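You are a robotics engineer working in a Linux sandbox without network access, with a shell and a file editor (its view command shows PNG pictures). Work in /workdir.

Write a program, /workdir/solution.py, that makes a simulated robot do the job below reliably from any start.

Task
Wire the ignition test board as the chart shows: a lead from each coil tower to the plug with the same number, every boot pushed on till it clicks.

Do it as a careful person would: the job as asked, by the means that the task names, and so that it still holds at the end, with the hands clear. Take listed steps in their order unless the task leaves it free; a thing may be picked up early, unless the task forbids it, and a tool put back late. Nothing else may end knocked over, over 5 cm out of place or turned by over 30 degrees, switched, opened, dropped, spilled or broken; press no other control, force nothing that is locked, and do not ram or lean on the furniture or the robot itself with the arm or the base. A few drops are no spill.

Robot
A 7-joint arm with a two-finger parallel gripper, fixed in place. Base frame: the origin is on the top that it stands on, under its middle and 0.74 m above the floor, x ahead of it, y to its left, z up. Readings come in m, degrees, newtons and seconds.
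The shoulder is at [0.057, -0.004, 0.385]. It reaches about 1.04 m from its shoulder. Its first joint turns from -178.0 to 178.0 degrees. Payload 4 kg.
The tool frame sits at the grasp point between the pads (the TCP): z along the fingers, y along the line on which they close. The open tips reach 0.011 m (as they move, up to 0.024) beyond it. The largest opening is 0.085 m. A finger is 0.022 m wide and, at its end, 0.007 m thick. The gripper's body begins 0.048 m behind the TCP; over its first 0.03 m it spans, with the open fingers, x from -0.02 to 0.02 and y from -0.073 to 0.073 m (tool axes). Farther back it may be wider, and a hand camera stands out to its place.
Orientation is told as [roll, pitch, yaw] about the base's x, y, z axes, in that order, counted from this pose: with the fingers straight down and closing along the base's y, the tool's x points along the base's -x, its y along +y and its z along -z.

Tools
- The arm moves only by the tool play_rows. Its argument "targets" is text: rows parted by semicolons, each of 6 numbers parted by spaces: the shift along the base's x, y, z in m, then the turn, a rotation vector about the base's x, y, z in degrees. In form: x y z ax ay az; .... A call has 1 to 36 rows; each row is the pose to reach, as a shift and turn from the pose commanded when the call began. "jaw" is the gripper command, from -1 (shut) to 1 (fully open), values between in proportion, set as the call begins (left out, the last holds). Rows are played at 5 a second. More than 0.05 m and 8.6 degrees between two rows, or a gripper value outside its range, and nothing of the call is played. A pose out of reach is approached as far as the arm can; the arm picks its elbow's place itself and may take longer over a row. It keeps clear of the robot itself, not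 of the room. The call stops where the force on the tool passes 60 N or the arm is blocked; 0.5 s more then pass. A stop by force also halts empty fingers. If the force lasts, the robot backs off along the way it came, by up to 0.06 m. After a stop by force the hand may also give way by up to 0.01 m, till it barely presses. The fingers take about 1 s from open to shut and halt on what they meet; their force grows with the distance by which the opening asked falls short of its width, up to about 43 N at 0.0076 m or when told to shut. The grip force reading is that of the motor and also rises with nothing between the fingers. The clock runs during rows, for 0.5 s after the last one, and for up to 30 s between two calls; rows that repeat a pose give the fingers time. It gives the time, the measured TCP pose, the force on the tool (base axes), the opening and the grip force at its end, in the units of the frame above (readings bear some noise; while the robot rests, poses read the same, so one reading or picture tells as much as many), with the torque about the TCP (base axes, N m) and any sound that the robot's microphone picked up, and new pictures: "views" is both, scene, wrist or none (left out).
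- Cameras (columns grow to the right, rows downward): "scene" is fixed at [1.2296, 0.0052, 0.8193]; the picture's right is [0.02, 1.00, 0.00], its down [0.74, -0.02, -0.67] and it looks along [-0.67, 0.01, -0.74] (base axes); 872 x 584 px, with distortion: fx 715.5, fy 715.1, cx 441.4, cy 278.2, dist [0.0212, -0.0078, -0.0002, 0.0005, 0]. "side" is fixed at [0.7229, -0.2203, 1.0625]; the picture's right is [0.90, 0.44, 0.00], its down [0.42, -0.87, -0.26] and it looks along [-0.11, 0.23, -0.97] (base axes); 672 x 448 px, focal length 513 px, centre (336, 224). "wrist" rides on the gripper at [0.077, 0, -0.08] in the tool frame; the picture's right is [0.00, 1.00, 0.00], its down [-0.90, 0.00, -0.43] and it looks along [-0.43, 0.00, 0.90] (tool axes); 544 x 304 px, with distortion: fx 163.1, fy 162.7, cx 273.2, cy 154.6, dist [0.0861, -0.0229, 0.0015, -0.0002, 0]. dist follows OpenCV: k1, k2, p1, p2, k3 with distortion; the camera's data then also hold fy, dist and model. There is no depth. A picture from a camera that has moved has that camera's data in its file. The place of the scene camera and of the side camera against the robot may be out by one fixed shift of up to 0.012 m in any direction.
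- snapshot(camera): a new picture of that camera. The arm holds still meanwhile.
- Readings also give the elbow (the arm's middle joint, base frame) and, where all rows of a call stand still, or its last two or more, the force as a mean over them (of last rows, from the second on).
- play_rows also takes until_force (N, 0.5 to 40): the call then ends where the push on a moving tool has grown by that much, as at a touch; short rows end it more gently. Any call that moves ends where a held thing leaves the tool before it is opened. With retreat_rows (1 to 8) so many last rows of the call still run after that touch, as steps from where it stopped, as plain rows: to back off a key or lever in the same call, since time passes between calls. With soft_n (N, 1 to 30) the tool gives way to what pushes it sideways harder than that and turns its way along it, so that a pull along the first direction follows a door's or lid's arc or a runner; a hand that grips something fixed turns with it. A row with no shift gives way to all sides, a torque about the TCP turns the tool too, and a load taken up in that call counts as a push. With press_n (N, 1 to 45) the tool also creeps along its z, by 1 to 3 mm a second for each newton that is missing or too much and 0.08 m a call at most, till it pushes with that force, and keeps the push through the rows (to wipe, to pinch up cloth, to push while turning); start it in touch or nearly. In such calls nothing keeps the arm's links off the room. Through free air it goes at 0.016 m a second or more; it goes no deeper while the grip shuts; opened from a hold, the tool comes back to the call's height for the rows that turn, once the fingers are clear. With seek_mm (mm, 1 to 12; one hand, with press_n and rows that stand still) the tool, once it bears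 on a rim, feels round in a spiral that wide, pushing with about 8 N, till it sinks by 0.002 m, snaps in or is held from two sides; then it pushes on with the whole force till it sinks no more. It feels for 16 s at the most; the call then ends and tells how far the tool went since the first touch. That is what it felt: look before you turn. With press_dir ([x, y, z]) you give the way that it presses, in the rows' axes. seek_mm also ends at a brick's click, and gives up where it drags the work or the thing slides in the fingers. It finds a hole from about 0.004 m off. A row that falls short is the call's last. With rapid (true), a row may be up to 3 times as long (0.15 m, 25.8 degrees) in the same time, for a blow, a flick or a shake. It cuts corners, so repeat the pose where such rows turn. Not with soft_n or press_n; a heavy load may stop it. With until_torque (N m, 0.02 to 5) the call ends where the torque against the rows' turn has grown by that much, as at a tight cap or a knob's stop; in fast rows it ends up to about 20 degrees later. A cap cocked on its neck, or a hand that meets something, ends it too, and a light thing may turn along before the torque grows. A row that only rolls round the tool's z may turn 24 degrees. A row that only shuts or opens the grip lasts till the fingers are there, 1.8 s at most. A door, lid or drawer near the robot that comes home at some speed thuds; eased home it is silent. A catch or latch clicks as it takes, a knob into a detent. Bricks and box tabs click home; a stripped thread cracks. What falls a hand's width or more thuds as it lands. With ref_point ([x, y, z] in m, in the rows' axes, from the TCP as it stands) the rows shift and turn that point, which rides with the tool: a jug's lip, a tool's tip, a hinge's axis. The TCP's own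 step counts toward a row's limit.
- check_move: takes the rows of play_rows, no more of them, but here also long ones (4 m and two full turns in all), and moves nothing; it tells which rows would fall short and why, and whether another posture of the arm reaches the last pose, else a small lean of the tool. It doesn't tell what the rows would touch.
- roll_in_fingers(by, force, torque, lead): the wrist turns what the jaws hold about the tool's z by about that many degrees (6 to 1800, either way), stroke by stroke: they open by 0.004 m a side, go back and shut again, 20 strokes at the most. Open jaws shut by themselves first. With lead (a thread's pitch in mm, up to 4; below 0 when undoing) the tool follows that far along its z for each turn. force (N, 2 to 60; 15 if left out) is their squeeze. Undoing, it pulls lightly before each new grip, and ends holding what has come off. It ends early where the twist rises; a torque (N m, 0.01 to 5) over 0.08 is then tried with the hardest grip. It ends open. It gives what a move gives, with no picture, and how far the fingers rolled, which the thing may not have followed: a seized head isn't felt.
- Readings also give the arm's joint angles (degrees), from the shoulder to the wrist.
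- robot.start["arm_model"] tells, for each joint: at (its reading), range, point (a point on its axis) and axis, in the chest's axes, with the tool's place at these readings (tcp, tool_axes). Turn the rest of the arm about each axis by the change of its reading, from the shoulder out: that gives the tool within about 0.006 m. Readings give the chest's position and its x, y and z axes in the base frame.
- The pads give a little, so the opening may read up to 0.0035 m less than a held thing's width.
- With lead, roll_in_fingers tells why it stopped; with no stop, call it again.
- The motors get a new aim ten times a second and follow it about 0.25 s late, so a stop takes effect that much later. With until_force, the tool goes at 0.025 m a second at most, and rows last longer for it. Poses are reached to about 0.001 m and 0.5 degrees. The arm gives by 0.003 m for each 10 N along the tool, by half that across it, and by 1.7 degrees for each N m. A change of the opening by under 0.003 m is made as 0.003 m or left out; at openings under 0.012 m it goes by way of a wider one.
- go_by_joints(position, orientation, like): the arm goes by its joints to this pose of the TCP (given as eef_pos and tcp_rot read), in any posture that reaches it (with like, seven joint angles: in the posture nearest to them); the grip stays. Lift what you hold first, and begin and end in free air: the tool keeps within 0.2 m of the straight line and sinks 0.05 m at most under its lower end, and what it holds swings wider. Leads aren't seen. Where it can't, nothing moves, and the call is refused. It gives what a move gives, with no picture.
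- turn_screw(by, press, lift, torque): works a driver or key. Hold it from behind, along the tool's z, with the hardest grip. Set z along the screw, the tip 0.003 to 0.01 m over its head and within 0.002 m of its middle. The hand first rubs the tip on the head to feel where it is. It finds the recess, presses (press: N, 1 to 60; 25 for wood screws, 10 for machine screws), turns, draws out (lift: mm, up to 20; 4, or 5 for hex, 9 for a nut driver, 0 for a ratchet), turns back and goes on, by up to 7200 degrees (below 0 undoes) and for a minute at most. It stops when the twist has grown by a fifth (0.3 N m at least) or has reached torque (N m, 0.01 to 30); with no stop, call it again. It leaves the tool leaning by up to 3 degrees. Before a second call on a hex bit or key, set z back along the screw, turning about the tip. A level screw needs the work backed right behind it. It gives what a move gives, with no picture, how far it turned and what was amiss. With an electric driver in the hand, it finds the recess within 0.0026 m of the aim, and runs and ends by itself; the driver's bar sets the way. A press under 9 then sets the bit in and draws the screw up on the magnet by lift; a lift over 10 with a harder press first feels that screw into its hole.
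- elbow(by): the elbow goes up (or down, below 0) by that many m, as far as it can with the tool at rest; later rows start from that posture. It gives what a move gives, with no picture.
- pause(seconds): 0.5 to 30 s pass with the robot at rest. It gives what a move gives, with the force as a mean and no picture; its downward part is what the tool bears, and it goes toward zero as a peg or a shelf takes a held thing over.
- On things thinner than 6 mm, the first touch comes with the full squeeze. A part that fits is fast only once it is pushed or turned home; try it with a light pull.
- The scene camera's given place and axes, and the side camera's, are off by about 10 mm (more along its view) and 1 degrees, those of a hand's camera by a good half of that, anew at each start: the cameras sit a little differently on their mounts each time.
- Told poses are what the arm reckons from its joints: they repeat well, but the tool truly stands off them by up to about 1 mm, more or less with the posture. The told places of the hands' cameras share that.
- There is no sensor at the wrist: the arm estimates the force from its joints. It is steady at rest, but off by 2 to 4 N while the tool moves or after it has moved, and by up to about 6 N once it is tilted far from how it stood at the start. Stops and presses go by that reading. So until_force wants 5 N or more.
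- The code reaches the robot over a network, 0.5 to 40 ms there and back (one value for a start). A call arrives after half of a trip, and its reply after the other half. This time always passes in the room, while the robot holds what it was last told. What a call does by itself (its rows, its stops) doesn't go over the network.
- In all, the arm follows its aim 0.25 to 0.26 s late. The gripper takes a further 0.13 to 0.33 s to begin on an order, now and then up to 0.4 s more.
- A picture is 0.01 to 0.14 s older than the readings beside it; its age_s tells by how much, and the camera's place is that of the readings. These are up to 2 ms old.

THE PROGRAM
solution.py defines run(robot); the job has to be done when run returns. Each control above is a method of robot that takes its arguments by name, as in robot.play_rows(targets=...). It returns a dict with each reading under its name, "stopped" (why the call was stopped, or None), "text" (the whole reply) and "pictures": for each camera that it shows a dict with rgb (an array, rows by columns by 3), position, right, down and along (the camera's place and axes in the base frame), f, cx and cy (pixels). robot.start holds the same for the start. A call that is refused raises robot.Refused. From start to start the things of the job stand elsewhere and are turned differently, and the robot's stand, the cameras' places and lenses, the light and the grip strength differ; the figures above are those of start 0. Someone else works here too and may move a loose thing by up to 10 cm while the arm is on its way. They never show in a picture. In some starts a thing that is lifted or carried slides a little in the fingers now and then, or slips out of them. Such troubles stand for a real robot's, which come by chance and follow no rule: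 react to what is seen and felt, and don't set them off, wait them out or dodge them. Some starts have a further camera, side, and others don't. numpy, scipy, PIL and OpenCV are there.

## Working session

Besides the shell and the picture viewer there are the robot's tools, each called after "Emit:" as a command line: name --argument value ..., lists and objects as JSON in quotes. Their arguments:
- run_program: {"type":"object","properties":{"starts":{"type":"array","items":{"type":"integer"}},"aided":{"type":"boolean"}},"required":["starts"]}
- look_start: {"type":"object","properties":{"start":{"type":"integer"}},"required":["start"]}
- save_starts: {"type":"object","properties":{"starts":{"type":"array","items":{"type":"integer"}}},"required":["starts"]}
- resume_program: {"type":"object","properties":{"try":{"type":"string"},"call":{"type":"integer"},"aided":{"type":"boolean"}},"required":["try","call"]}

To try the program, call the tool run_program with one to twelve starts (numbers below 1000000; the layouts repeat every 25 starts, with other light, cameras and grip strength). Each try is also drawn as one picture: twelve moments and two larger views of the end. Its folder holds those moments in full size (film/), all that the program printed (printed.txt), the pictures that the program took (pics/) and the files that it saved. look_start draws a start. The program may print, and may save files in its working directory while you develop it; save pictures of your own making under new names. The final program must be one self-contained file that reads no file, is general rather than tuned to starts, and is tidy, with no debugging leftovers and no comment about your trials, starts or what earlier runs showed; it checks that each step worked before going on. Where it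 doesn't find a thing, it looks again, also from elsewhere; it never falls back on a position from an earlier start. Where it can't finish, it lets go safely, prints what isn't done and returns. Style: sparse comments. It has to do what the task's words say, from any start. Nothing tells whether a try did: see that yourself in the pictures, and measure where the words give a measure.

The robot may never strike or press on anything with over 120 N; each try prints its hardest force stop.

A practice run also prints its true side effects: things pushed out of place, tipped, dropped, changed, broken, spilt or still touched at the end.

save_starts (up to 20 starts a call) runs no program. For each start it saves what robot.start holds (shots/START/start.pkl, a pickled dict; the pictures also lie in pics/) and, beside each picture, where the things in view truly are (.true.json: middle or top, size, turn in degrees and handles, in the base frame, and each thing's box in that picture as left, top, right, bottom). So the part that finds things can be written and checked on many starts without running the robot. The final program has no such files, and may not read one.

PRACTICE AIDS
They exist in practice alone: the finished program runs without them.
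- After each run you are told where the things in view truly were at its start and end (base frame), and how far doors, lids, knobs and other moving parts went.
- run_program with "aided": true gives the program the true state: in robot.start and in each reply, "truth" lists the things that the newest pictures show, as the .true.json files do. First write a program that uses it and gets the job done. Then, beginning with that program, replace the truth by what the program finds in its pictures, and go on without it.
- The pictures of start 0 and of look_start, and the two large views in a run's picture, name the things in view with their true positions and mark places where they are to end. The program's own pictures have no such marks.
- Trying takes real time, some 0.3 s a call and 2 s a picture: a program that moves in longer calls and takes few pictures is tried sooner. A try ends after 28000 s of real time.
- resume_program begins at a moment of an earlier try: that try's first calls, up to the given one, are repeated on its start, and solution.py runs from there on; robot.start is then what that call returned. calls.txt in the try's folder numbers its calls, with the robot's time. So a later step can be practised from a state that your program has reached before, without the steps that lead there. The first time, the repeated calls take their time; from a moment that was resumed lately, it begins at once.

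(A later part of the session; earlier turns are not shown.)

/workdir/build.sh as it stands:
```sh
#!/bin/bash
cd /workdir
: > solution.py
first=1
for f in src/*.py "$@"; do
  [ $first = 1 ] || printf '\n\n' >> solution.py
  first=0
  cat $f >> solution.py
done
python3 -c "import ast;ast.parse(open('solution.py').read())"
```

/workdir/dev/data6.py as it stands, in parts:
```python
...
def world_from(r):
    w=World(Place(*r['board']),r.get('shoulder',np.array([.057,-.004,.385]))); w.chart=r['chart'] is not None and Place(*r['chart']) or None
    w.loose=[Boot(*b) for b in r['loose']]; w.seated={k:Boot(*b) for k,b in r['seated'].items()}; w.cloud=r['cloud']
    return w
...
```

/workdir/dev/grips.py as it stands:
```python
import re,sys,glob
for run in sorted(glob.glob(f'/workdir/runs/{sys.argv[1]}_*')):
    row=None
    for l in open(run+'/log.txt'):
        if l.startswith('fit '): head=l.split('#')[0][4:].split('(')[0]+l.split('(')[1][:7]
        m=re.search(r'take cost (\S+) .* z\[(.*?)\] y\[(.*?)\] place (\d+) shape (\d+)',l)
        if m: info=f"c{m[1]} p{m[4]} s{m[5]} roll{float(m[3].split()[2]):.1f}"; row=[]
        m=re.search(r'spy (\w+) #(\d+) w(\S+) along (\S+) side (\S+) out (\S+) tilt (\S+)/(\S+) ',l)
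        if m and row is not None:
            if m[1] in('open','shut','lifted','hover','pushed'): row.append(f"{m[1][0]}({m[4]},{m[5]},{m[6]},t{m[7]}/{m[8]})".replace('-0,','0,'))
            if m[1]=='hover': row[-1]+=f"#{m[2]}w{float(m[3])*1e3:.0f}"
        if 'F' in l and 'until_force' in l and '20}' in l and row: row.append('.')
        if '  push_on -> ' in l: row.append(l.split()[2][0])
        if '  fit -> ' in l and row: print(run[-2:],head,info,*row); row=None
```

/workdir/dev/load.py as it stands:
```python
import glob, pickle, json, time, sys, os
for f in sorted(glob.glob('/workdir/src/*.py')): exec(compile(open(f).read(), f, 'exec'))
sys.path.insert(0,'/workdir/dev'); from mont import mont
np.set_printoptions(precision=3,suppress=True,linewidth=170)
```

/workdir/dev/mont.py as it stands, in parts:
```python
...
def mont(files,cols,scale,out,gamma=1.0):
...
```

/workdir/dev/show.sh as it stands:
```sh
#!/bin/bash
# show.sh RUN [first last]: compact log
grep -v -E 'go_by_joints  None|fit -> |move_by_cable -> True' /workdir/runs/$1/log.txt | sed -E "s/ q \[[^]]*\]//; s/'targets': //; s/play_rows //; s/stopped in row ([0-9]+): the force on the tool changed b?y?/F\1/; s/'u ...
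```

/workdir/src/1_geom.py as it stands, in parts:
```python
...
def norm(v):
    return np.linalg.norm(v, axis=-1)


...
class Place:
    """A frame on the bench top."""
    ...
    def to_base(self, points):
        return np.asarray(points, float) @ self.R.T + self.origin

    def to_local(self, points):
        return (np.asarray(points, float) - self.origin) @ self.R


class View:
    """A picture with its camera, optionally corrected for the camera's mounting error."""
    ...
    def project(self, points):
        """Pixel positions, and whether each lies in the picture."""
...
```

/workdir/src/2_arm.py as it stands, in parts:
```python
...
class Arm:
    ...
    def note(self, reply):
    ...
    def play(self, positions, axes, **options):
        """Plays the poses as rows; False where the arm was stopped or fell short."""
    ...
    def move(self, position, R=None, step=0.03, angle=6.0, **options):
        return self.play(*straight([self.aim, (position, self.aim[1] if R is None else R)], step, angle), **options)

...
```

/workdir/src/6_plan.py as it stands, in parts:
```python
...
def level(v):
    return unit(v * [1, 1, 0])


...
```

Emit:
resume_program --try "010_start12" --call 160 --aided true

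```text
start 12: the program ran to its end; ended at 330 s after 12 calls; force stops 0; side effects: ht coil is still touched; picture: runs/011_start12/film.png
truly, at the start (base frame, m): ignition lead middle [0.779, -0.401, 0.01]; long plug boot middle [0.78, -0.538, 0.013], turned 13.0 degrees; short coil boot middle [0.752, -0.534, 0.011], turned -19.0 degrees; ignition lead middle [0.749, -0.375, 0.009]; long plug boot middle [0.616, -0.443, 0.01], turned 105.0 degrees; short coil boot middle [0.611, -0.385, 0.012], turned 107.0 degrees; ignition lead middle [0.392, 0.047, 0.005]; long plug boot middle [0.339, -0.095, 0.009], turned 148.0 degrees; short coil boot middle [0.295, -0.052, 0.011], turned 148.0 degrees; ignition lead middle [0.297, 0.189, 0.005]; long plug boot middle [0.239, 0.05, 0.009], turned 146.0 degrees; short coil boot middle [0.197, 0.095, 0.011], turned 146.0 degrees
truly, at the end (base frame, m): ignition lead middle [0.416, -0.213, 0.168]; long plug boot middle [0.335, -0.095, 0.033], turned 16.0 degrees; short coil boot middle [0.532, -0.218, 0.084], turned -23.0 degrees; ignition lead middle [0.449, 0.092, 0.011]; long plug boot middle [0.339, 0.197, 0.017], turned 41.0 degrees; short coil boot middle [0.347, 0.159, 0.018], turned 67.0 degrees; ignition lead middle [0.393, 0.045, 0.005]; long plug boot middle [0.339, -0.096, 0.009], turned 147.0 degrees; short coil boot middle [0.295, -0.053, 0.011], turned 146.0 degrees; ignition lead middle [0.295, 0.187, 0.005]; long plug boot middle [0.21, 0.067, 0.009], turned 132.0 degrees; short coil boot middle [0.197, 0.095, 0.011], turned 146.0 degrees; wiring chart middle [0.236, -0.297, 0.133], turned 125.0 degrees
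9.8 [ 0.9 -0.2] [0.7, 0.7, -2.9] 0.022 42.1 None False
6.9 [ 0.7 -0.1] [0.7, -0.7, -0.7] 0.0224 41.9 None False
3.8 [0.7 0.2] [1.0, 0.5, -0.9] 0.0224 41.4 None False
1.0 [0.5 0.2] [0.5, 0.3, -1.3] 0.0224 41.9 None False
0.3 [ 0.3 -0.2] [-1.5, 0.3, 3.5] 0.0224 41.4 None False
-0.4 [ 0.  -1.1] [-2.4, 0.6, 6.8] 0.0224 41.7 None False
-1.0 [-0.5 -1.5] [-4.4, 0.4, 11.0] 0.0224 41.4 None False
-9.7 [-1.1 -1.3] [-1.5, -0.5, 2.7] 0.0224 41.9 None False
-10.6 [-0.9 -1.4] [-5.5, 0.0, 7.1] 0.0224 42.2 None False
-11.4 [-1.  -1.5] [-7.7, 1.8, 9.3] 0.0224 42.1 None False
-12.6 [-1.1 -1.4] [-7.4, 0.8, 13.2] 0.0224 41.8 None False
-16.1 [-1.  -1.3] [-8.0, 0.4, 13.6] 0.0224 41.6 None True
```

```bash
cd /workdir; cat > solution.py <<'E'
import numpy as np
def run(robot):
    P0=np.array(robot.start['eef_pos']); z0=P0[2]-0.0325; S={'p':P0}
    def goto(p,step=.01,**k):
        d=p-S['p']; n=max(1,int(np.ceil(np.linalg.norm(d)/step)))
        r=robot.play_rows(targets=';'.join('%f %f %f 0 0 0'%tuple(d*(i+1)/n) for i in range(n)),**k); S['p']=np.array(r['eef_pos']); return r
    def show(tag,r):
        extra=[l[:230] for l in r['text'].splitlines()[13:] if not l.startswith('chest')]
        print(tag,'t',r['clock'],np.round((np.array(r['eef_pos'])-[P0[0],P0[1],z0])*1e3,1),r['tcp_rot'],r['contact_force'],r['grip_width'],extra)
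    for off in ((0,0),(.004,0),(0,-.005),(-.005,.003)):
        for mode in ('seek','soft'):
            top=np.array([P0[0]+off[0],P0[1]+off[1],z0+.006]); goto(top); r=goto(top); print(off,mode,r['clock'])
            if mode=='seek':
                r=robot.play_rows(targets='0 0 0 0 0 0;0 0 0 0 0 0;0 0 0 0 0 0',press_n=26,press_dir=[0,0,-1],seek_mm=7); S['p']=np.array(r['eef_pos'])
            else:
                r=goto(top-[0,0,.034],.002,soft_n=3,until_force=26)
            show('  ',r)
            r=goto(S['p']*[1,1,0]+[0,0,z0+.01],.003)
E
```

```text
(no output)
```

Emit:
resume_program --try "010_start12" --call 160 --aided true

```text
start 12: the program ran to its end; ended at 393 s after 32 calls; force stops 0; side effects: ht coil is still touched; picture: runs/012_start12/film.png
truly, at the start (base frame, m): ignition lead middle [0.779, -0.401, 0.01]; long plug boot middle [0.78, -0.538, 0.013], turned 13.0 degrees; short coil boot middle [0.752, -0.534, 0.011], turned -19.0 degrees; ignition lead middle [0.749, -0.375, 0.009]; long plug boot middle [0.616, -0.443, 0.01], turned 105.0 degrees; short coil boot middle [0.611, -0.385, 0.012], turned 107.0 degrees; ignition lead middle [0.392, 0.047, 0.005]; long plug boot middle [0.339, -0.095, 0.009], turned 148.0 degrees; short coil boot middle [0.295, -0.052, 0.011], turned 148.0 degrees; ignition lead middle [0.297, 0.189, 0.005]; long plug boot middle [0.239, 0.05, 0.009], turned 146.0 degrees; short coil boot middle [0.197, 0.095, 0.011], turned 146.0 degrees
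truly, at the end (base frame, m): ignition lead middle [0.523, -0.057, 0.134]; long plug boot middle [0.367, -0.045, 0.021], turned -94.0 degrees; short coil boot middle [0.526, -0.208, 0.122], turned -19.0 degrees; ignition lead middle [0.449, 0.092, 0.011]; long plug boot middle [0.339, 0.197, 0.017], turned 41.0 degrees; short coil boot middle [0.347, 0.159, 0.018], turned 67.0 degrees; ignition lead middle [0.393, 0.045, 0.005]; long plug boot middle [0.339, -0.096, 0.009], turned 147.0 degrees; short coil boot middle [0.295, -0.053, 0.011], turned 146.0 degrees; ignition lead middle [0.295, 0.187, 0.005]; long plug boot middle [0.21, 0.067, 0.009], turned 132.0 degrees; short coil boot middle [0.197, 0.095, 0.011], turned 146.0 degrees; wiring chart middle [0.236, -0.297, 0.133], turned 125.0 degrees
(0, 0) seek 318.7
   t 324.3 [ -1.1  -1.7 -16.6] [0.3, -46.8, 66.5] [0.9, 1.5, -1.5] 0.0224 ['heard: snap', 'stopped in row 3: it sank and bears again, or is held from two sides; the commanded pose is now the measured one']
(0, 0) soft 328.0
   t 332.1 [  0.5  -2.4 -16.5] [2.5, -47.0, 67.5] [-1.6, -0.6, 18.7] 0.0224 []
(0.004, 0) seek 335.9
   t 342.3 [  0.7  -3.1 -17.7] [3.8, -50.0, 68.3] [-0.3, 1.9, -1.5] 0.0224 ['heard: snap', 'stopped in row 3: it sank and bears again, or is held from two sides; the commanded pose is now the measured one']
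(0.004, 0) soft 346.2
   t 350.3 [  4.4   5.2 -10.8] [4.9, -50.3, 68.3] [-0.6, 0.5, 0.1] 0.0224 []
(0, -0.005) seek 353.8
   t 361.9 [-10.7 -19.9 -25.7] [7.8, -54.1, 66.8] [-1.0, 1.4, -0.8] 0.0224 ['stopped in row 3: it sank and bears again, or is held from two sides; the commanded pose is now the measured one']
(0, -0.005) soft 366.4
   t 369.6 [ 1.5 -6.2 -1.1] [10.4, -55.0, 66.9] [-1.4, 1.4, 0.3] 0.0224 []
(-0.005, 0.003) seek 372.7
   t 382.9 [ -3.3  17.1 -16.4] [1.7, -63.4, 76.2] [-0.8, 2.6, -0.1] 0.022 ['stopped in row 3: it sank and bears again, or is held from two sides; the commanded pose is now the measured one']
(-0.005, 0.003) soft 386.9
   t 390.7 [-4.9  1.8 -8.5] [-4.0, -67.7, 83.9] [-1.4, 1.9, -0.5] 0.022 []
```

```bash
cd /workdir; cat > dev/e7.py <<'E'
import pickle
np.set_printoptions(precision=1,suppress=True,linewidth=200)
def run(robot):
    arm=Arm.__new__(Arm); arm.robot=robot; arm.clicks=0; arm.note(robot.start)
    P0,R0=arm.aim; z0=P0[2]-0.0325; fwd=level(R0[:,2]); side=R0[:,1]; TOWER=np.array([.532,-.218,0])
    def truth():
        r=robot.play_rows(targets='0 0 0 0 0 0',views='wrist'); return min([x for x in r['truth'] if 'boot' in x['name']],key=lambda x:norm(x['centre']-arm.position))
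    for off,mode in OFFS:
        arm.move(P0*[1,1,0]+(z0+.008)*UP,R0); arm.move(P0*[1,1,0]+(z0+.008)*UP,R0); t=truth()
        d=(TOWER-t['centre'])*[1,1,0]; top=arm.position+d+(off[0]*fwd+off[1]*side)*1e-3; centre=arm.position+d
        ztip=arm.position[2]-(t['centre'][2]-.024-.078); top[2]=ztip+.003
        arm.move(top,R0); c=arm.clicks; out=[]; f0=arm.force
        rep=lambda:'(%.1f %.1f %.0f|%.0f)'%((arm.position-centre)@fwd*1e3,(arm.position-centre)@side*1e3,(arm.position[2]-ztip)*1e3,arm.force[2]-f0[2])
        if mode=='seek':
            arm.play(np.tile(arm.aim[0],(3,1)),np.tile(R0,(3,1,1)),press_n=26,press_dir=[0,0,-1],seek_mm=5); out.append(rep())
        else:
            aim=top.copy(); stuck=0
            for i in range(25):
                f=arm.force[2]-f0[2]; depth=ztip-arm.position[2]
                if f>3: aim[:2]=arm.position[:2]
                if f>14 and depth<.006: stuck+=1
                else: aim[2]-=.003
                if stuck>3 or f>32 or depth>.022: break
                arm.move(aim.copy(),R0); arm.aim=(aim.copy(),R0); out.append(rep())
                if arm.clicks>c: break
        print(off,mode,'tilt',t['tilt'],'OK' if arm.clicks>c else 'FAIL',*out[1 if len(out)>1 else 0:])
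        arm.move(arm.position*[1,1,0]+(ztip+.01)*UP,R0,.003)
OFFS=[((0,0),'step'),((2,0),'step'),((0,2),'step'),((-3,0),'step'),((0,-3),'step'),((3,0),'seek'),((0,3),'seek'),((4,0),'step'),((0,4),'step'),((-4,0),'seek'),((-5,0),'step'),((5,0),'seek')]
E
./build.sh dev/e7.py
```

```text
(no output)
```

Emit:
resume_program --try "010_start12" --call 160 --aided true

```text
start 12: the program ran to its end; ended at 466 s after 138 calls; force stops 0; side effects: ht coil is still touched; picture: runs/013_start12/film.png
truly, at the start (base frame, m): ignition lead middle [0.779, -0.401, 0.01]; long plug boot middle [0.78, -0.538, 0.013], turned 13.0 degrees; short coil boot middle [0.752, -0.534, 0.011], turned -19.0 degrees; ignition lead middle [0.749, -0.375, 0.009]; long plug boot middle [0.616, -0.443, 0.01], turned 105.0 degrees; short coil boot middle [0.611, -0.385, 0.012], turned 107.0 degrees; ignition lead middle [0.392, 0.047, 0.005]; long plug boot middle [0.339, -0.095, 0.009], turned 148.0 degrees; short coil boot middle [0.295, -0.052, 0.011], turned 148.0 degrees; ignition lead middle [0.297, 0.189, 0.005]; long plug boot middle [0.239, 0.05, 0.009], turned 146.0 degrees; short coil boot middle [0.197, 0.095, 0.011], turned 146.0 degrees
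truly, at the end (base frame, m): ignition lead middle [0.414, -0.2, 0.182]; long plug boot middle [0.34, -0.088, 0.032], turned 15.0 degrees; short coil boot middle [0.531, -0.218, 0.112], turned -21.0 degrees; ignition lead middle [0.449, 0.092, 0.011]; long plug boot middle [0.339, 0.197, 0.017], turned 41.0 degrees; short coil boot middle [0.347, 0.159, 0.018], turned 67.0 degrees; ignition lead middle [0.393, 0.045, 0.005]; long plug boot middle [0.339, -0.096, 0.009], turned 147.0 degrees; short coil boot middle [0.295, -0.053, 0.011], turned 146.0 degrees; ignition lead middle [0.295, 0.187, 0.005]; long plug boot middle [0.21, 0.067, 0.009], turned 132.0 degrees; short coil boot middle [0.197, 0.095, 0.011], turned 146.0 degrees; wiring chart middle [0.236, -0.297, 0.133], turned 125.0 degrees
(0, 0) step tilt 2 OK (-0.7 0.1 -3|2) (-1.0 0.2 -3|7) (-1.4 0.8 -8|5) (-1.0 0.9 -11|6) (-1.2 0.7 -12|8) (-1.3 0.6 -13|12) (-1.4 0.5 -14|16) (-1.1 0.6 -18|15)
(2, 0) step tilt 2 OK (1.8 -0.4 -1|4) (0.8 -0.4 -2|8) (0.4 -0.4 -3|14) (-0.2 -0.3 -4|17) (-0.3 0.3 -11|4) (-0.6 0.4 -12|7) (-0.6 0.4 -13|10) (-0.6 0.3 -14|14) (-0.6 0.3 -16|14) (-0.5 0.2 -18|17)
(0, 2) step tilt 2 OK (-0.7 1.9 -3|0) (-0.7 1.9 -5|1) (-0.5 1.6 -7|4) (-0.5 1.6 -10|4) (-0.5 1.4 -12|5) (-0.5 1.4 -13|8) (-0.6 1.5 -14|13) (-0.5 1.2 -15|17) (-0.6 1.3 -18|19)
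(-3, 0) step tilt 2 OK (-2.8 -0.3 -2|3) (-1.8 -0.6 -4|7) (-1.3 0.1 -7|4) (-1.0 0.0 -10|5) (-1.1 0.1 -12|9) (-0.9 -0.0 -13|13) (-1.0 0.0 -14|16) (-1.3 -0.1 -15|20) (-1.0 -0.1 -18|20)
(0, -3) step tilt 2 FAIL (-0.5 -2.8 1|8) (-0.6 -3.0 0|14) (-0.7 -3.2 0|17) (-0.8 -3.4 0|19) (-1.0 -3.6 0|19) (-1.0 -3.7 0|19)
(3, 0) seek tilt 3 OK (-2.0 -0.5 -21|1)
(0, 3) seek tilt 7 OK (-1.0 0.2 -21|-0)
(4, 0) step tilt 6 OK (3.1 0.3 -3|0) (2.7 0.7 -6|1) (2.7 0.6 -7|5) (2.4 0.7 -8|7) (2.2 0.8 -11|6) (2.2 0.7 -12|12) (2.0 0.6 -13|17) (1.9 0.6 -14|20) (1.6 0.4 -15|23) (0.9 0.5 -19|23)
(0, 4) step tilt 2 OK (0.1 3.8 -2|4) (0.2 2.7 -3|7) (0.9 1.3 -7|4) (0.8 1.1 -10|5) (0.8 0.9 -13|6) (0.7 0.8 -13|9) (0.7 0.8 -14|14) (0.7 0.6 -18|12)
(-4, 0) seek tilt 1 OK (-0.5 0.5 -19|-0)
(-5, 0) step tilt 2 FAIL (-5.3 -0.7 -1|6) (-5.4 -0.9 -1|10) (-5.8 -1.2 -1|15) (-6.0 -1.4 -1|15) (-5.9 -1.5 -1|15) (-5.9 -1.8 -1|15)
(5, 0) seek tilt 0 OK (-0.5 -0.2 -19|0)
```

```bash
cd /workdir; for s in 1 7; do echo == $s; W=175 dev/show.sh 010_start$s | grep -v -E 'spy (open|shut|lifted|pushed|carried)|take -> True|push_on -> True|snap|plan_laying -> \(<|plan_second|plan_cable' | sed -E 's/along.*yaw [-0-9.]+//; s/ [01]\.[0-9]+([PS]?)( |$)/\1 /g; s/\][01]\.[0-9][0-9]/]/g' | head -75; done
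```

```text
== 1
look 1 #31 t43 n6: b[21 4 1]P b[33 4 1]P g[26 2 1]P g[38 0 1]P
look 2 #45 t77 n6: b[-45 0 1] b[-29 -1 1]P g[-40 -1 1] g[-24 -7 1]P b[21 4 1]P b[33 4 1]P g[26 2 1]P g[38 0 1]P
start_lead 2 #45 t77 sb0
 plan_pick g[-40 -1 1] -> (inf G None)
 plan_pick g[-24 -7 1] -> (4.70 G 9)
park b[-45 0 1] #45 t77 sb0
look 3 #57 t100 n5: b[-29 -1 1]P b[-45 0 1]P g[-40 -1 1]P g[-24 -7 1]P b[21 4 1]P b[33 4 1]P g[26 2 1]P g[38 0 1]P
 take cost at [-36 -20 3] z[-.20 -.56 -.80] y[-.78 .58 -.20] place 11 shape 9
 way carry -> True [-36 -20 10] [-33 -15 37] [-19 -13 46] [-6 -11 46] [7 -8 46] [18 -5 44] [20 -5 38] w #67 t133
look 4 #85 t170 n6: b[21 5 1]P b[33 4 1] b[35 -5 2]P g[38 -5 3]P g[26 2 1]P b[-29 -1 1] g[-24 -7 1]
start_lead 2 #85 t170 sb0
 plan_pick g[-24 -7 1] -> (4.67 G 9)
park b[-29 -1 1] #85 t170 sb0
look 5 #97 t196 n5: b[-45 0 1]P g[-40 -1 1]P b[-29 -1 1] b[21 5 1]P b[33 4 1] b[35 -5 2]P g[-24 -7 1] g[38 -5 3]P g[26 2 1]P
 take cost at [-35 -17 2] z[-.08 -.82 -.55] y[-.99 .10 .00] place 5 shape 5
 way carry -> True [-35 -17 9] [-33 -17 31] [-20 -15 37] [-7 -13 37] [7 -12 37] [20 -10 37] [22 -9 37] w #108 t229
look 6 #127 t265 n6: b[21 5 1] b[21 -20 2] b[34 -5 2]P b[33 4 1] g[38 -4 3]P g[26 2 1] g[-24 -7 1] g[-40 -1 1]
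start_lead 2 #127 t265 sb0
 plan_pick g[-24 -7 1] -> (8.78 G 9)
 plan_pick g[-40 -1 1] -> (3.96 G 6)
park g[-24 -7 1] #127 t265 sb0
look 7 #138 t290 n5: b[21 5 1] b[21 -20 2] b[34 -5 2]P b[33 4 1] g[38 -4 3]P g[26 2 1]
start_lead 2 #138 t290 sb1
 plan_pick g[38 -4 3] -> (2.87 G 1)
 plan_pick g[26 2 1] -> (1.33 G 21)
look 8 #146 t304 n4: b[22 4 1] b[33 4 1]P b[35 -5 2] g[26 2 1] g[38 -5 2]P b[21 -20 2]
fit g[26 2 1] (grey 2) #146 t304 sb1
 plan_pick g[26 2 1] -> (3.38 G 4)
 take cost at [26 1 3] z[.20 .49 -.84] y[.97 -.05 .20] place 0 shape 2
 plan_first_carry -> (<49> [13 -7 25] 3.35 [24 -5 0])
 way carry -> True [26 1 10] [25 1 31] [22 -1 38] [19 -3 38] [16 -5 38] [13 -7 38] [13 -7 38] w #158 t329
 spy hover #162 w0.0147  others [33 -3 2]t102 [2 -17 4]t35
 push_on hand z[.68 -0.45 -.57] bend[0.71 .70 -0. ]
look 9 #182 t362 n6: b[34 6 1] b[1 -17 3]S b[35 -5 2]P g[38 -5 2]P
finish_lead g[-3 -3 8] (black 2) #182 t362 sb0
look 10 #190 t376 n4: b[1 -16 3]S b[34 6 1] b[35 -5 2]P g[38 -5 2]P
fit b[1 -16 3] (black 2) g[-3 -3 8] #190 t376 sb0
 plan_pick b[1 -16 3] -> (0.22 G 69)
 take cost at [1 -17 5] z[-.04 .42 -.90] y[.62 .71 .30] place 2 shape 7
 way carry -> True [1 -17 12] [0 -16 16] [0 -16 17] [-1 -15 17] [-1 -14 17] [-2 -14 16] [-3 -13 15] w #201 t395
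 spy hover #203 w0.0172  others 
 push_on hand z[-0.49 .76 -.42] bend[-.54 -.83 0. ]
look 11 #223 t427 n6: b[34 6 1] b[35 -5 2]P g[38 -5 2]P
start_lead 4 #223 t427 sb0
 plan_pick g[38 -5 2] -> (5.03 G 2)
look 12 #231 t442 n4: b[33 -3 2]P b[34 6 1] g[37 -3 3]P
fit g[37 -3 3] (grey 4) #231 t442 sb0
 plan_pick g[37 -3 3] -> (inf G None)
 ! 238 {8} stopped in row 8: the arm was blocked; the command [] [0.2692, -0.0397, 0.1738] [-0.3, -0.1, -1.3] 
 way free -> False [24 -5 21] [23 -3 20] [22 -2 20] [21 -1 19] [20 1 18] [19 2 18] [18 4 17] w #238 t453
look 13 #244 t460 n6: b[33 -3 2]P b[34 6 1] b[25 -25 1] g[37 -3 3]P
start_lead 4 #244 t460 sb1
 plan_pick g[37 -3 3] -> (3.08 G 0)
 plan_pick b[33 -3 2] -> (0.86 G 24)
 plan_pick b[34 6 1] -> (2.83 G 3)
 plan_pick b[25 -25 1] -> (3.40 G 1)
look 14 #252 t471 n4: b[34 6 1] b[33 -3 2]P g[37 -3 3]P b[25 -25 1]
fit g[37 -3 3] (grey 4) #252 t471 sb1
 plan_pick g[37 -3 3] -> (4.24 G 0)
 take cost 3.20 at [38 -4 4] z[-.71 .55 -.43] y[0.69 .43 -.57] place 0 shape 3
 ! 262 {5} None [] SHORT [0.1763, 0.1507, .05] [1.4, 2.4, -2.7] 
 plan_first_carry -> (<49> [12 -8 25] 2.51 [22 -8 0])
 ! 264 {17} None [] SHORT [0.1763, 0.1507, 0.0579] [1.4, 2.4, -2.7] 
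 way carry -> False [38 -4 6] [34 -5 25] [29 -5 30] [25 -6 30] [21 -6 30] [16 -7 33] [12 -8 38] w #264 t491
put_aside [3 -3 6] None #265 t492 sb1
 ! 266 {19} None [] SHORT [0.1763, 0.1507, 0.0579] [1.4, 2.4, -2.7] 
 way carry -> False [38 -4 6] [37 -6 16] [35 -7 19] [33 -9 19] [30 -10 19] [27 -10 18] [24 -10 19] w #266 t493
look 15 #285 t527 n6: b[34 6 1] b[25 -25 1]
look 16 #297 t547 n6: b[25 -25 1]P b[34 6 1] g[36 -3 3]P
look 17 #311 t572 n6: b[25 -25 1] b[33 -4 2]P b[34 6 1] g[36 -3 3]P
start_lead 4 #311 t572 sb2
 plan_pick g[36 -3 3] -> (4.11 G 0)
 plan_pick b[25 -25 1] -> (2.56 G 16)
 plan_pick b[33 -4 2] -> (2.65 G 12)
 plan_pick b[34 6 1] -> (2.78 G 1)
== 7
look 1 #30 t42 n6: b[36 -6 1]P b[20 4 1]P g[26 3 1]P g[40 -8 1]P
look 2 #45 t72 n6: b[-24 7 1]P g[-18 5 1]P g[-33 12 1]P b[-39 12 1]P b[36 -6 1]P b[20 4 1]P g[26 3 1]P g[40 -8 1]P
start_lead 2 #45 t72 sb0
 plan_pick g[-18 5 1] -> (3.99 G 2)
 plan_pick g[-33 12 1] -> (inf G None)
park g[-33 12 1] #45 t72 sb0
 ! 51 {14} stopped in row 10: the arm was blocked (upper arm [] [0.5589, -0.3272, 0.1683] [1.6, -1.4, 0.0] 
 way free -> False [-32 -1 15] [-21 0 16] [-16 1 17] [-14 3 17] [-12 4 17] [-13 5 15] [-20 7 10] w #51 t86
look 3 #59 t105 n5: b[-40 13 1]P b[-25 7 1]P g[-33 12 1]P b[36 -6 1]P b[20 4 1]P g[-18 5 1]P g[26 3 1]P g[40 -8 1]P
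 take cost at [-33 -11 3] z[-0.56 .06 -.82] y[.12 .99 -0. ] place 10 shape 3
 way carry -> True [-33 -11 10] [-31 -10 28] [-20 -5 34] [-8 0 34] [3 4 34] [14 9 33] [16 10 34] w .00 #67 t129
look 4 #84 t154 n6: b[36 -6 1]P b[20 4 1]P g[26 3 1]P g[40 -8 1]P b[-25 7 1]P g[-18 5 1]P
start_lead 2 #84 t154 sb0
 plan_pick g[-18 5 1] -> (3.99 G 2)
look 5 #92 t168 n4: b[-24 7 1]P g[-18 5 1]P b[36 -6 1]P b[20 4 1]P g[26 3 1]P g[40 -8 1]P
fit g[-18 5 1] (grey 2) #92 t168 sb0
 plan_pick g[-18 5 1] -> (inf G None)
look 6 #104 t184 n6: b[36 -6 1]P b[20 4 1]P g[26 3 1]P g[40 -8 1]P b[-24 7 1]P g[-18 5 1]P
start_lead 2 #104 t184 sb1
 plan_pick g[-18 5 1] -> (inf G None)
 plan_pick b[-24 7 1] -> (7.62 G 7)
park g[-18 5 1] #104 t184 sb1
look 7 #116 t205 n5: b[-24 7 1]P g[-18 6 1]P b[36 -6 1]P b[20 4 1]P g[26 3 1]P g[40 -8 1]P
 take cost at [-20 -17 3] z[-.51 -.00 -.85] y[-.01 1. 0. ] place 9 shape 3
 way carry -> True [-20 -17 10] [-19 -16 29] [-10 -10 35] [-1 -4 35] [8 3 35] [17 9 35] [18 10 35] w .00 #125 t234
look 8 #143 t264 n6: b[36 -6 1]P b[24 4 1]P g[26 3 1]P g[40 -8 1]P
start_lead 2 #143 t264 sb0
 plan_pick g[26 3 1] -> (inf G None)
 plan_pick g[40 -8 1] -> (1.33 G 12)
look 9 #151 t276 n4: b[36 -6 1]P g[40 -8 1]P b[24 4 1]P g[26 3 1]P
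fit g[40 -8 1] (grey 2) #151 t276 sb0
 plan_pick g[40 -8 1] -> (2.08 G 30)
 take cost at [40 -9 3] z[.12 .57 -.80] y[.97 -.21 -.00] place 1 shape 2
 plan_first_carry -> (<49> [10 3 25] 5.65 [17 11 0])
 way carry -> True [40 -9 10] [39 -9 25] [32 -6 30] [25 -3 30] [18 0 31] [11 3 37] [10 3 38] w #164 t304
 spy hover #168 w0.0153  others [15 5 2]t83 [16 6 4]t29
 push_on hand z[-.12 -.57] bend[.98 .15 0. ]
look 10 #188 t346 n6: b[24 4 1]P g[26 3 2]P g[12 4 5] b[14 6 3] g[-4 12 1]
finish_lead g[-3 -3 8] (black 2) #188 t346 sb0
look 11 #200 t362 n6: b[24 4 1]P g[26 3 1]P b[16 6 4]P g[12 4 5] g[13 10 1]P
look 12 #212 t380 n6: b[16 6 4]S g[12 3 5] g[13 10 2] b[14 6 2] b[24 4 1]P g[26 3 1]P
look 13 #224 t402 n6: b[16 5 4]S b[24 4 1]P g[26 3 1]P b[15 4 3] g[13 2 7] g[13 10 2] b[14 6 2]
finish_lead g[-3 -3 8] (black 2) #224 t402 sb1
look 14 #232 t417 n4: b[16 6 4]S b[24 4 1]P g[12 3 5] g[26 3 1]P
fit b[16 6 4] (black 2) g[-3 -3 8] #232 t417 sb1
 plan_pick b[16 6 4] -> (0.63 G 16)
 take cost at [16 6 5] z[.11 -.09 -.98] y[.87 -.46 .14] place 0 shape 3
 way carry -> True [16 6 12] [13 3 20] [10 0 22] [6 -3 22] [3 -6 22] [0 -10 20] [-3 -13 13] w #247 t452
 spy hover #249 w0.0159  others [12 3 5]t79
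 push_on hand z[-.25 .66 -.70] bend[.98 .15 -0. ]
 ! 251 {19, uf20} F18 [] [0.6028, -0.1488, 0.0835] [-1.4, -4.3, -6.9] 
 ! 257 {7} stopped in row 7: the arm was blocked; the command [] [0.5904, -0.1035, 0.1822] [2.4, -9.7, -13.4] 
 way free -> False [-2 -16 12] [-1 -17 15] [-1 -17 19] [0 -17 22] [0 -18 26] [1 -18 29] [1 -19 33] w #257 t468
 ! 258 {4} stopped in row 4: the arm was blocked; the command [] [0.587, -0.0964, 0.1788] [4.7, -13.5, -11.7] 
 ! 259 {2} None [] [0.5894, -0.1026, 0.1828] [0.4, -11.5, -13.4] 
 way free -> False [1 -15 18] [1 -16 20] [1 -17 22] [2 -18 24] [2 -18 26] [2 -19 28] [3 -20 30] w #259 t470
 ! 260 {3} stopped in row 3: the arm was blocked; the command [] [0.5735, -0.0885, 0.1695] [6.0, -18.7, -12.2] 
 ! 261 {2} None [] [0.5876, -0.1009, 0.1848] [0.5, -11.7, -10.3] 
 way free -> False [1 -15 18] [2 -16 20] [2 -16 21] [3 -17 22] [4 -18 23] [4 -18 25] [5 -19 26] w #261 t473
 ! 262 {4} stopped in row 4: the arm was blocked; the command [] [0.6268, -0.1105, 0.1834] [-4.7, -4.3, -5.0] 
 way free -> False [1 -15 19] [0 -16 20] [-1 -17 22] [-2 -18 23] [-3 -19 25] [-3 -20 27] [-4 -21 28] w #262 t474
 ! 263 {3} stopped in row 3: the arm was blocked; the command [] [0.6358, -0.0968, 0.1843] [-2.7, -7.2, -9.6] 
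 way free -> False [-2 -17 18] [-2 -18 20] [-2 -19 21] [-2 -20 23] [-2 -20 24] [-2 -21 26] [-2 -22 27] w #263 t476
 ! 264 {3} stopped in row 3: the arm was blocked; the command [] [0.6048, -0.0926, 0.1851] [0.9, -13.0, -14.2] 
 ! 265 {2} None [] [0.6325, -0.097, 0.1873] [-5.3, -12.0, -9.3] 
 way free -> False [-2 -19 18] [-1 -19 20] [-1 -19 21] [0 -19 22] [0 -20 23] [1 -20 25] [2 -20 26] w #265 t478
 ! 266 {3} stopped in row 3: the arm was blocked; the command [] [0.625, -0.0844, 0.1781] [-0.7, -11.6, -8.4] 
 way free -> False [-2 -19 19] [-1 -19 20] [-1 -20 21] [-1 -21 22] [-1 -22 24] [0 -23 25] [0 -23 26] w #266 t480
 ! 267 {9} stopped in row 8: the arm was blocked; the command [] [0.5886, -0.1366, 0.2067] [1.0, -3.8, -9.0] 
 way free -> False [0 -19 18] [-1 -17 21] [-1 -16 25] [-2 -14 28] [-3 -13 31] [-3 -11 35] [-4 -10 38] w #267 t482
 ! 268 {8} stopped in row 5: the arm was blocked; the command [] [0.5703, -0.0935, 0.1885] [7.8, -13.6, -15.0] 
 ! 269 {2} None [] [0.5874, -0.1287, 0.2074] [4.5, -4.3, -13.1] 
 way free -> False [-1 -13 21] [9 -14 24] [13 -15 25] [15 -17 25] [16 -18 25] [14 -19 25] [7 -20 26] w #269 t484
 ! 270 {8} stopped in row 5: the arm was blocked; the command [] [0.5727, -0.0931, .19] [9.1, -14.4, -12.4] 
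 ! 271 {2} None [] [0.5858, -0.1224, 0.2072] [5.3, -5.5, -12.3] 
```

```bash
cd /workdir; ls runs/010_start7/spy02* runs/010_start7/film; python3 - <<'E'
exec(open('/workdir/dev/data6.py').read())
ims=[]
for f in sorted(glob.glob('runs/010_start7/spy02[2-5]*')):
    r=pickle.load(open(f,'rb'))
    if r['tag'] in('shut',): continue
    v=View(r['pics']['scene']); u=v.project(Place(*r['board']).to_base([0,-.03,.15]))[0].astype(int)
    ims.append(cv2.resize(v.rgb[max(u[1]-170,0):max(u[1]-170,0)+340,max(u[0]-200,0):max(u[0]-200,0)+400],(440,374))); print(f,r['tag'])
f=[f for f in sorted(glob.glob('runs/010_start7/film/*')) if 455<int(f.split('_')[-1][:-5])<520]
ims.append(cv2.resize(cv2.imread(f[0])[...,::-1],(558,374))[:,60:500] if f else ims[-1])
mont(ims,3,1,'view/a.png')
E
```

```text
runs/010_start7/spy0240.pkl
runs/010_start7/spy0242.pkl
runs/010_start7/spy0244.pkl
runs/010_start7/spy0248.pkl
runs/010_start7/spy0249.pkl
runs/010_start7/spy0253.pkl
runs/010_start7/spy0297.pkl
runs/010_start7/spy0299.pkl

runs/010_start7/film:
00_0s.png
01_49s.png
02_89s.png
03_152s.png
04_221s.png
05_304s.png
06_392s.png
07_461s.png
08_531s.png
09_558s.png
10_626s.png
11_759s.png
runs/010_start7/spy0240.pkl open
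runs/010_start7/spy0244.pkl lifted
runs/010_start7/spy0248.pkl carried
runs/010_start7/spy0249.pkl hover
runs/010_start7/spy0253.pkl pushed
```

View /workdir/view/a.png

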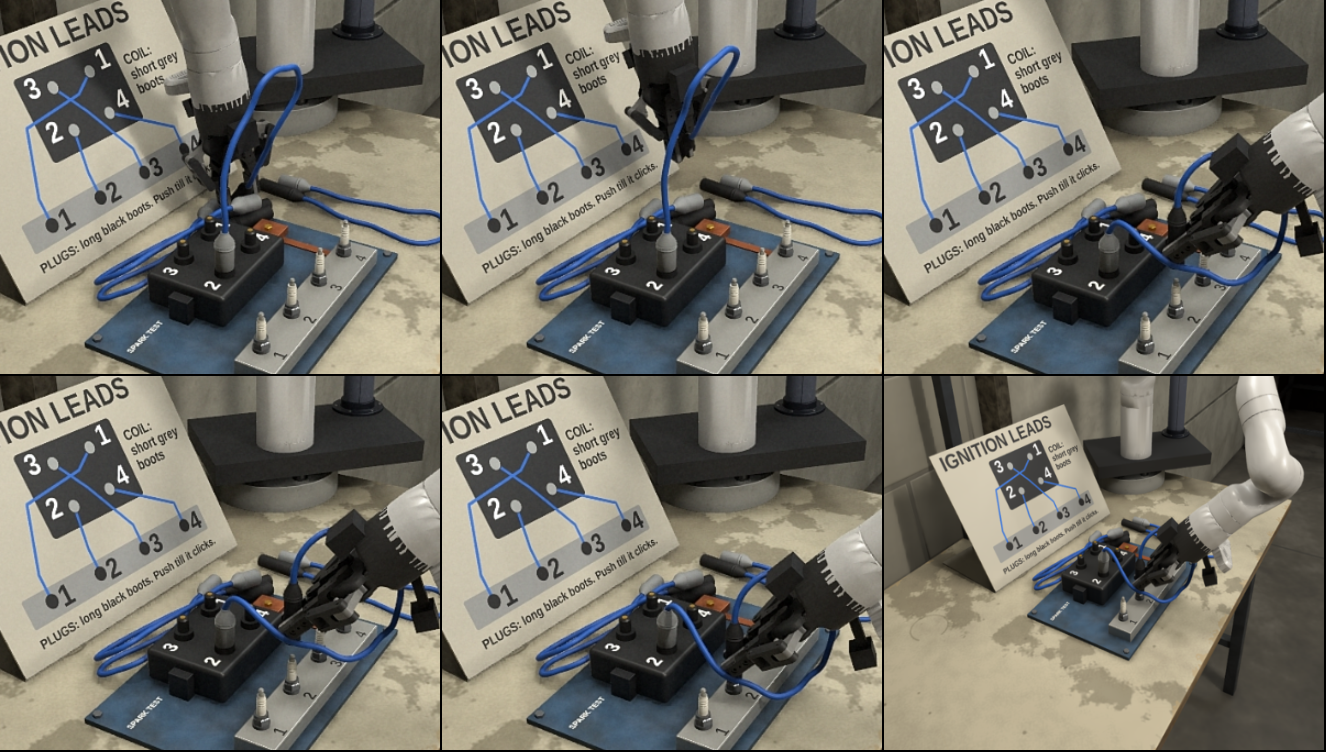

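```bash
cd /workdir; cat > dev/landing.py <<'E'
exec(open('/workdir/dev/data6.py').read())
import re
ang=lambda v:np.degrees(np.arctan2(v[1],v[0]))
wrap=lambda a:(a+180)%360-180
for run in sorted(glob.glob(f'/workdir/runs/{sys.argv[1]}_*')):
    txt=open(run+'/log.txt').read()
    for m in re.finditer(r'plan_first_carry -> \(<49> \[(.*?)\] \S+ \[(.*?)\]\)\n(?:   !.*\n)*.*carry -> True.*\n.*spy carried #(\d+).*\n.*spy hover #(\d+)',txt):
        c,h=[pickle.load(open(f'{run}/spy{int(m[i]):04d}.pkl','rb')) for i in (3,4)]; b=Place(*c['board'])
        spot=np.array(m[2].split(),float)/100; seat=b.to_local(h['seat'])
        held=lambda r:b.to_local(r['p']+r['R']@r['grip'][1])
        B=lambda r:[(b.to_local(x['centre']),x['tilt']) for x in r['truth'] if x['name'].startswith('long')]
        hang=[x for x in B(c) if x[0][2]>.095 and x[1]<30]
        new=[x for x in B(h) if all(norm(x[0]-y[0])>.012 for y in B(c)) and x[0][2]>.015]
        if not hang or not new: print(run[-2:],'?',len(hang),len(new)); continue
        hh=ang(-b.R.T@h['R'][:,2]); s=wrap(ang(b.R.T@h['R']@h['grip'][3])-hh); sg=np.sign(s); d=hang[0][0]-held(c); e=new[0][0]-seat
        print(run[-2:],'h%4.0f s%+4.0f | hang dir %4.0f r %.3f drop %.3f | spot dir %4.0f r %.2f | rest dir %4.0f r %.2f tilt %d'%(hh,s,(sg*(ang(d)-hh))%360,norm(d[:2]),-d[2],(sg*(ang(spot-seat)-hh))%360,norm((spot-seat)[:2]),(sg*(ang(e)-hh))%360,norm(e[:2]),new[0][1]),'side',np.sign(h['R'][2,0]))
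E
python3 dev/landing.py 010
```

```text
t0 h  45 s+138 | hang dir  169 r 0.094 drop 0.196 | spot dir  141 r 0.22 | rest dir  151 r 0.18 tilt 27 side -1.0
t0 h  80 s +78 | hang dir   72 r 0.129 drop 0.241 | spot dir  103 r 0.19 | rest dir   86 r 0.19 tilt 21 side -1.0
t0 h  33 s +90 | hang dir  108 r 0.084 drop 0.214 | spot dir  122 r 0.17 | rest dir  112 r 0.16 tilt 16 side -1.0
t1 h 147 s-102 | hang dir  248 r 0.087 drop 0.235 | spot dir  151 r 0.27 | rest dir  217 r 0.15 tilt 35 side -1.0
12 h 110 s -90 | hang dir   80 r 0.093 drop 0.221 | spot dir  115 r 0.27 | rest dir   99 r 0.23 tilt 39 side -1.0
12 h  98 s -90 | hang dir  117 r 0.090 drop 0.236 | spot dir  124 r 0.30 | rest dir  125 r 0.24 tilt 41 side -1.0
12 h -93 s +54 | hang dir   62 r 0.091 drop 0.205 | spot dir   87 r 0.29 | rest dir   75 r 0.25 tilt 49 side -1.0
t2 h -80 s +90 | hang dir  103 r 0.090 drop 0.228 | spot dir  115 r 0.24 | rest dir  108 r 0.22 tilt 31 side -1.0
t2 h -81 s +66 | hang dir  130 r 0.105 drop 0.217 | spot dir  115 r 0.24 | rest dir  128 r 0.21 tilt 34 side -1.0
t3 ? 0 1
t3 h  81 s +90 | hang dir   87 r 0.104 drop 0.208 | spot dir  105 r 0.19 | rest dir   90 r 0.17 tilt 15 side -1.0
t3 h  33 s +54 | hang dir   63 r 0.090 drop 0.217 | spot dir  143 r 0.17 | rest dir  130 r 0.11 tilt 49 side -1.0
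t5 h  36 s +78 | hang dir  127 r 0.089 drop 0.238 | spot dir  144 r 0.22 | rest dir  143 r 0.20 tilt 34 side -1.0
t5 h  48 s +78 | hang dir  130 r 0.108 drop 0.227 | spot dir  141 r 0.19 | rest dir  147 r 0.17 tilt 38 side -1.0
t5 ? 0 1
t6 h -81 s +90 | hang dir  104 r 0.092 drop 0.208 | spot dir   95 r 0.27 | rest dir   92 r 0.25 tilt 42 side -1.0
t6 h -93 s +90 | hang dir   97 r 0.088 drop 0.218 | spot dir  108 r 0.29 | rest dir  103 r 0.26 tilt 39 side -1.0
t6 h 135 s-138 | hang dir  156 r 0.085 drop 0.209 | spot dir  159 r 0.26 | rest dir  157 r 0.21 tilt 30 side -1.0
t7 h -81 s +90 | hang dir   94 r 0.108 drop 0.206 | spot dir  116 r 0.24 | rest dir  105 r 0.21 tilt 29 side -1.0
t7 h -81 s +66 | hang dir  116 r 0.084 drop 0.211 | spot dir   75 r 0.22 | rest dir   89 r 0.14 tilt 27 side -1.0
```

```bash
cd /workdir
grep -h -o -E "(out of reach|fell short|falls short)[^\n]*" runs/010_start1/replies.txt runs/009_start{0,4}/replies.txt | sed -E 's/[0-9.]+/N/g' | sort | uniq -c | cut -c1-300; grep -A14 '^#262 ' runs/010_start1/replies.txt | grep -E 'eef|rot|joint an|elbow|reach' | cut -c1-400; grep -A14 '^#51 ' runs/010_start7/replies.txt | grep -E 'eef|rot|joint an|elbow|stopped' | cut -c1-300;  grep -A14 '^#238 ' runs/010_start1/replies.txt | grep -E 'eef|rot|joint an|elbow|stopped' | cut -c1-300; python3 - <<'E'
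exec(open('/workdir/dev/data6.py').read())
for run in sorted(glob.glob('runs/0[01][09]_start*')):
    L=pickle.load(open(run+'/look02.pkl','rb')); w=world_from(L['after']); b=w.board
    print(run[5:],'robot',b.to_local(w.shoulder)[:2],'chart',b.to_local(w.chart.origin)[:2],'%.0f'%np.degrees((w.chart.yaw-b.yaw+np.pi)%(2*np.pi)-np.pi),len(w.loose), w.chart.pose)
E
```

```text
      9 out of reach, approached as far as the arm ca
eef_pos: [0.1763, 0.1507, 0.058]
tcp_rot: [-52.9, 43.6, 35.0]
joint angles: [78.4, 73.3, -1.2, 100.9, 18.5, 69.9, 140.8]
elbow: [0.1461, 0.394, 0.5062]
out of reach, approached as far as the arm can: row 2 (row 2: the arm would meet the robot's body; short by 0.009 m and 0.0 degrees)
eef_pos: [0.5589, -0.3272, 0.1683]
tcp_rot: [-10.9, 38.0, -158.5]
joint angles: [-80.6, 72.3, -62.7, 78.3, 25.1, 48.6, 58.7]
elbow: [0.1171, -0.395, 0.5179]
eef_pos: [0.2692, -0.0397, 0.1738]
tcp_rot: [-20.1, 48.2, -106.3]
joint angles: [-76.9, 56.8, -42.2, 119.8, 2.4, 54.3, 117.5]
elbow: [0.1321, -0.342, 0.619]
009_start0 robot [-0.406  0.203] chart [0.066 0.125] -12 8 [0.448 0.28  0.586]
009_start12 robot [0.459 0.151] chart [0.105 0.15 ] -11 8 [ 0.311 -0.25   2.165]
009_start17 robot [-0.407  0.202] chart [-0.051  0.147] 1 8 [0.35  0.214 0.811]
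009_start4 robot [-0.407  0.2  ] chart [-0.066  0.131] 7 8 [0.35  0.192 0.911]
009_start7 robot [0.458 0.148] chart [0.067 0.167] -7 7 [ 0.326 -0.288  2.246]
009_start8 robot [0.357 0.15 ] chart [-0.051  0.144] 16 8 [ 0.353 -0.284  2.639]
010_start0 robot [-0.406  0.203] chart [0.067 0.125] -11 7 [0.448 0.281 0.591]
010_start1 robot [0.359 0.149] chart [-0.009  0.141] 2 8 [ 0.328 -0.253  2.396]
010_start12 robot [0.46  0.147] chart [0.106 0.152] -11 8 [ 0.309 -0.252  2.167]
010_start2 robot [0.408 0.151] chart [-0.124  0.153] 6 8 [ 0.435 -0.379  2.456]
010_start3 robot [-0.358  0.151] chart [-0.006  0.117] 2 8 [0.333 0.226 0.821]
010_start5 robot [-0.349  0.185] chart [0.1  0.14] 12 8 [0.104 0.449 1.789]
010_start6 robot [0.459 0.153] chart [0.04  0.095] -3 8 [ 0.397 -0.256  2.301]
010_start7 robot [0.458 0.149] chart [0.065 0.166] -6 8 [ 0.327 -0.289  2.248]
```

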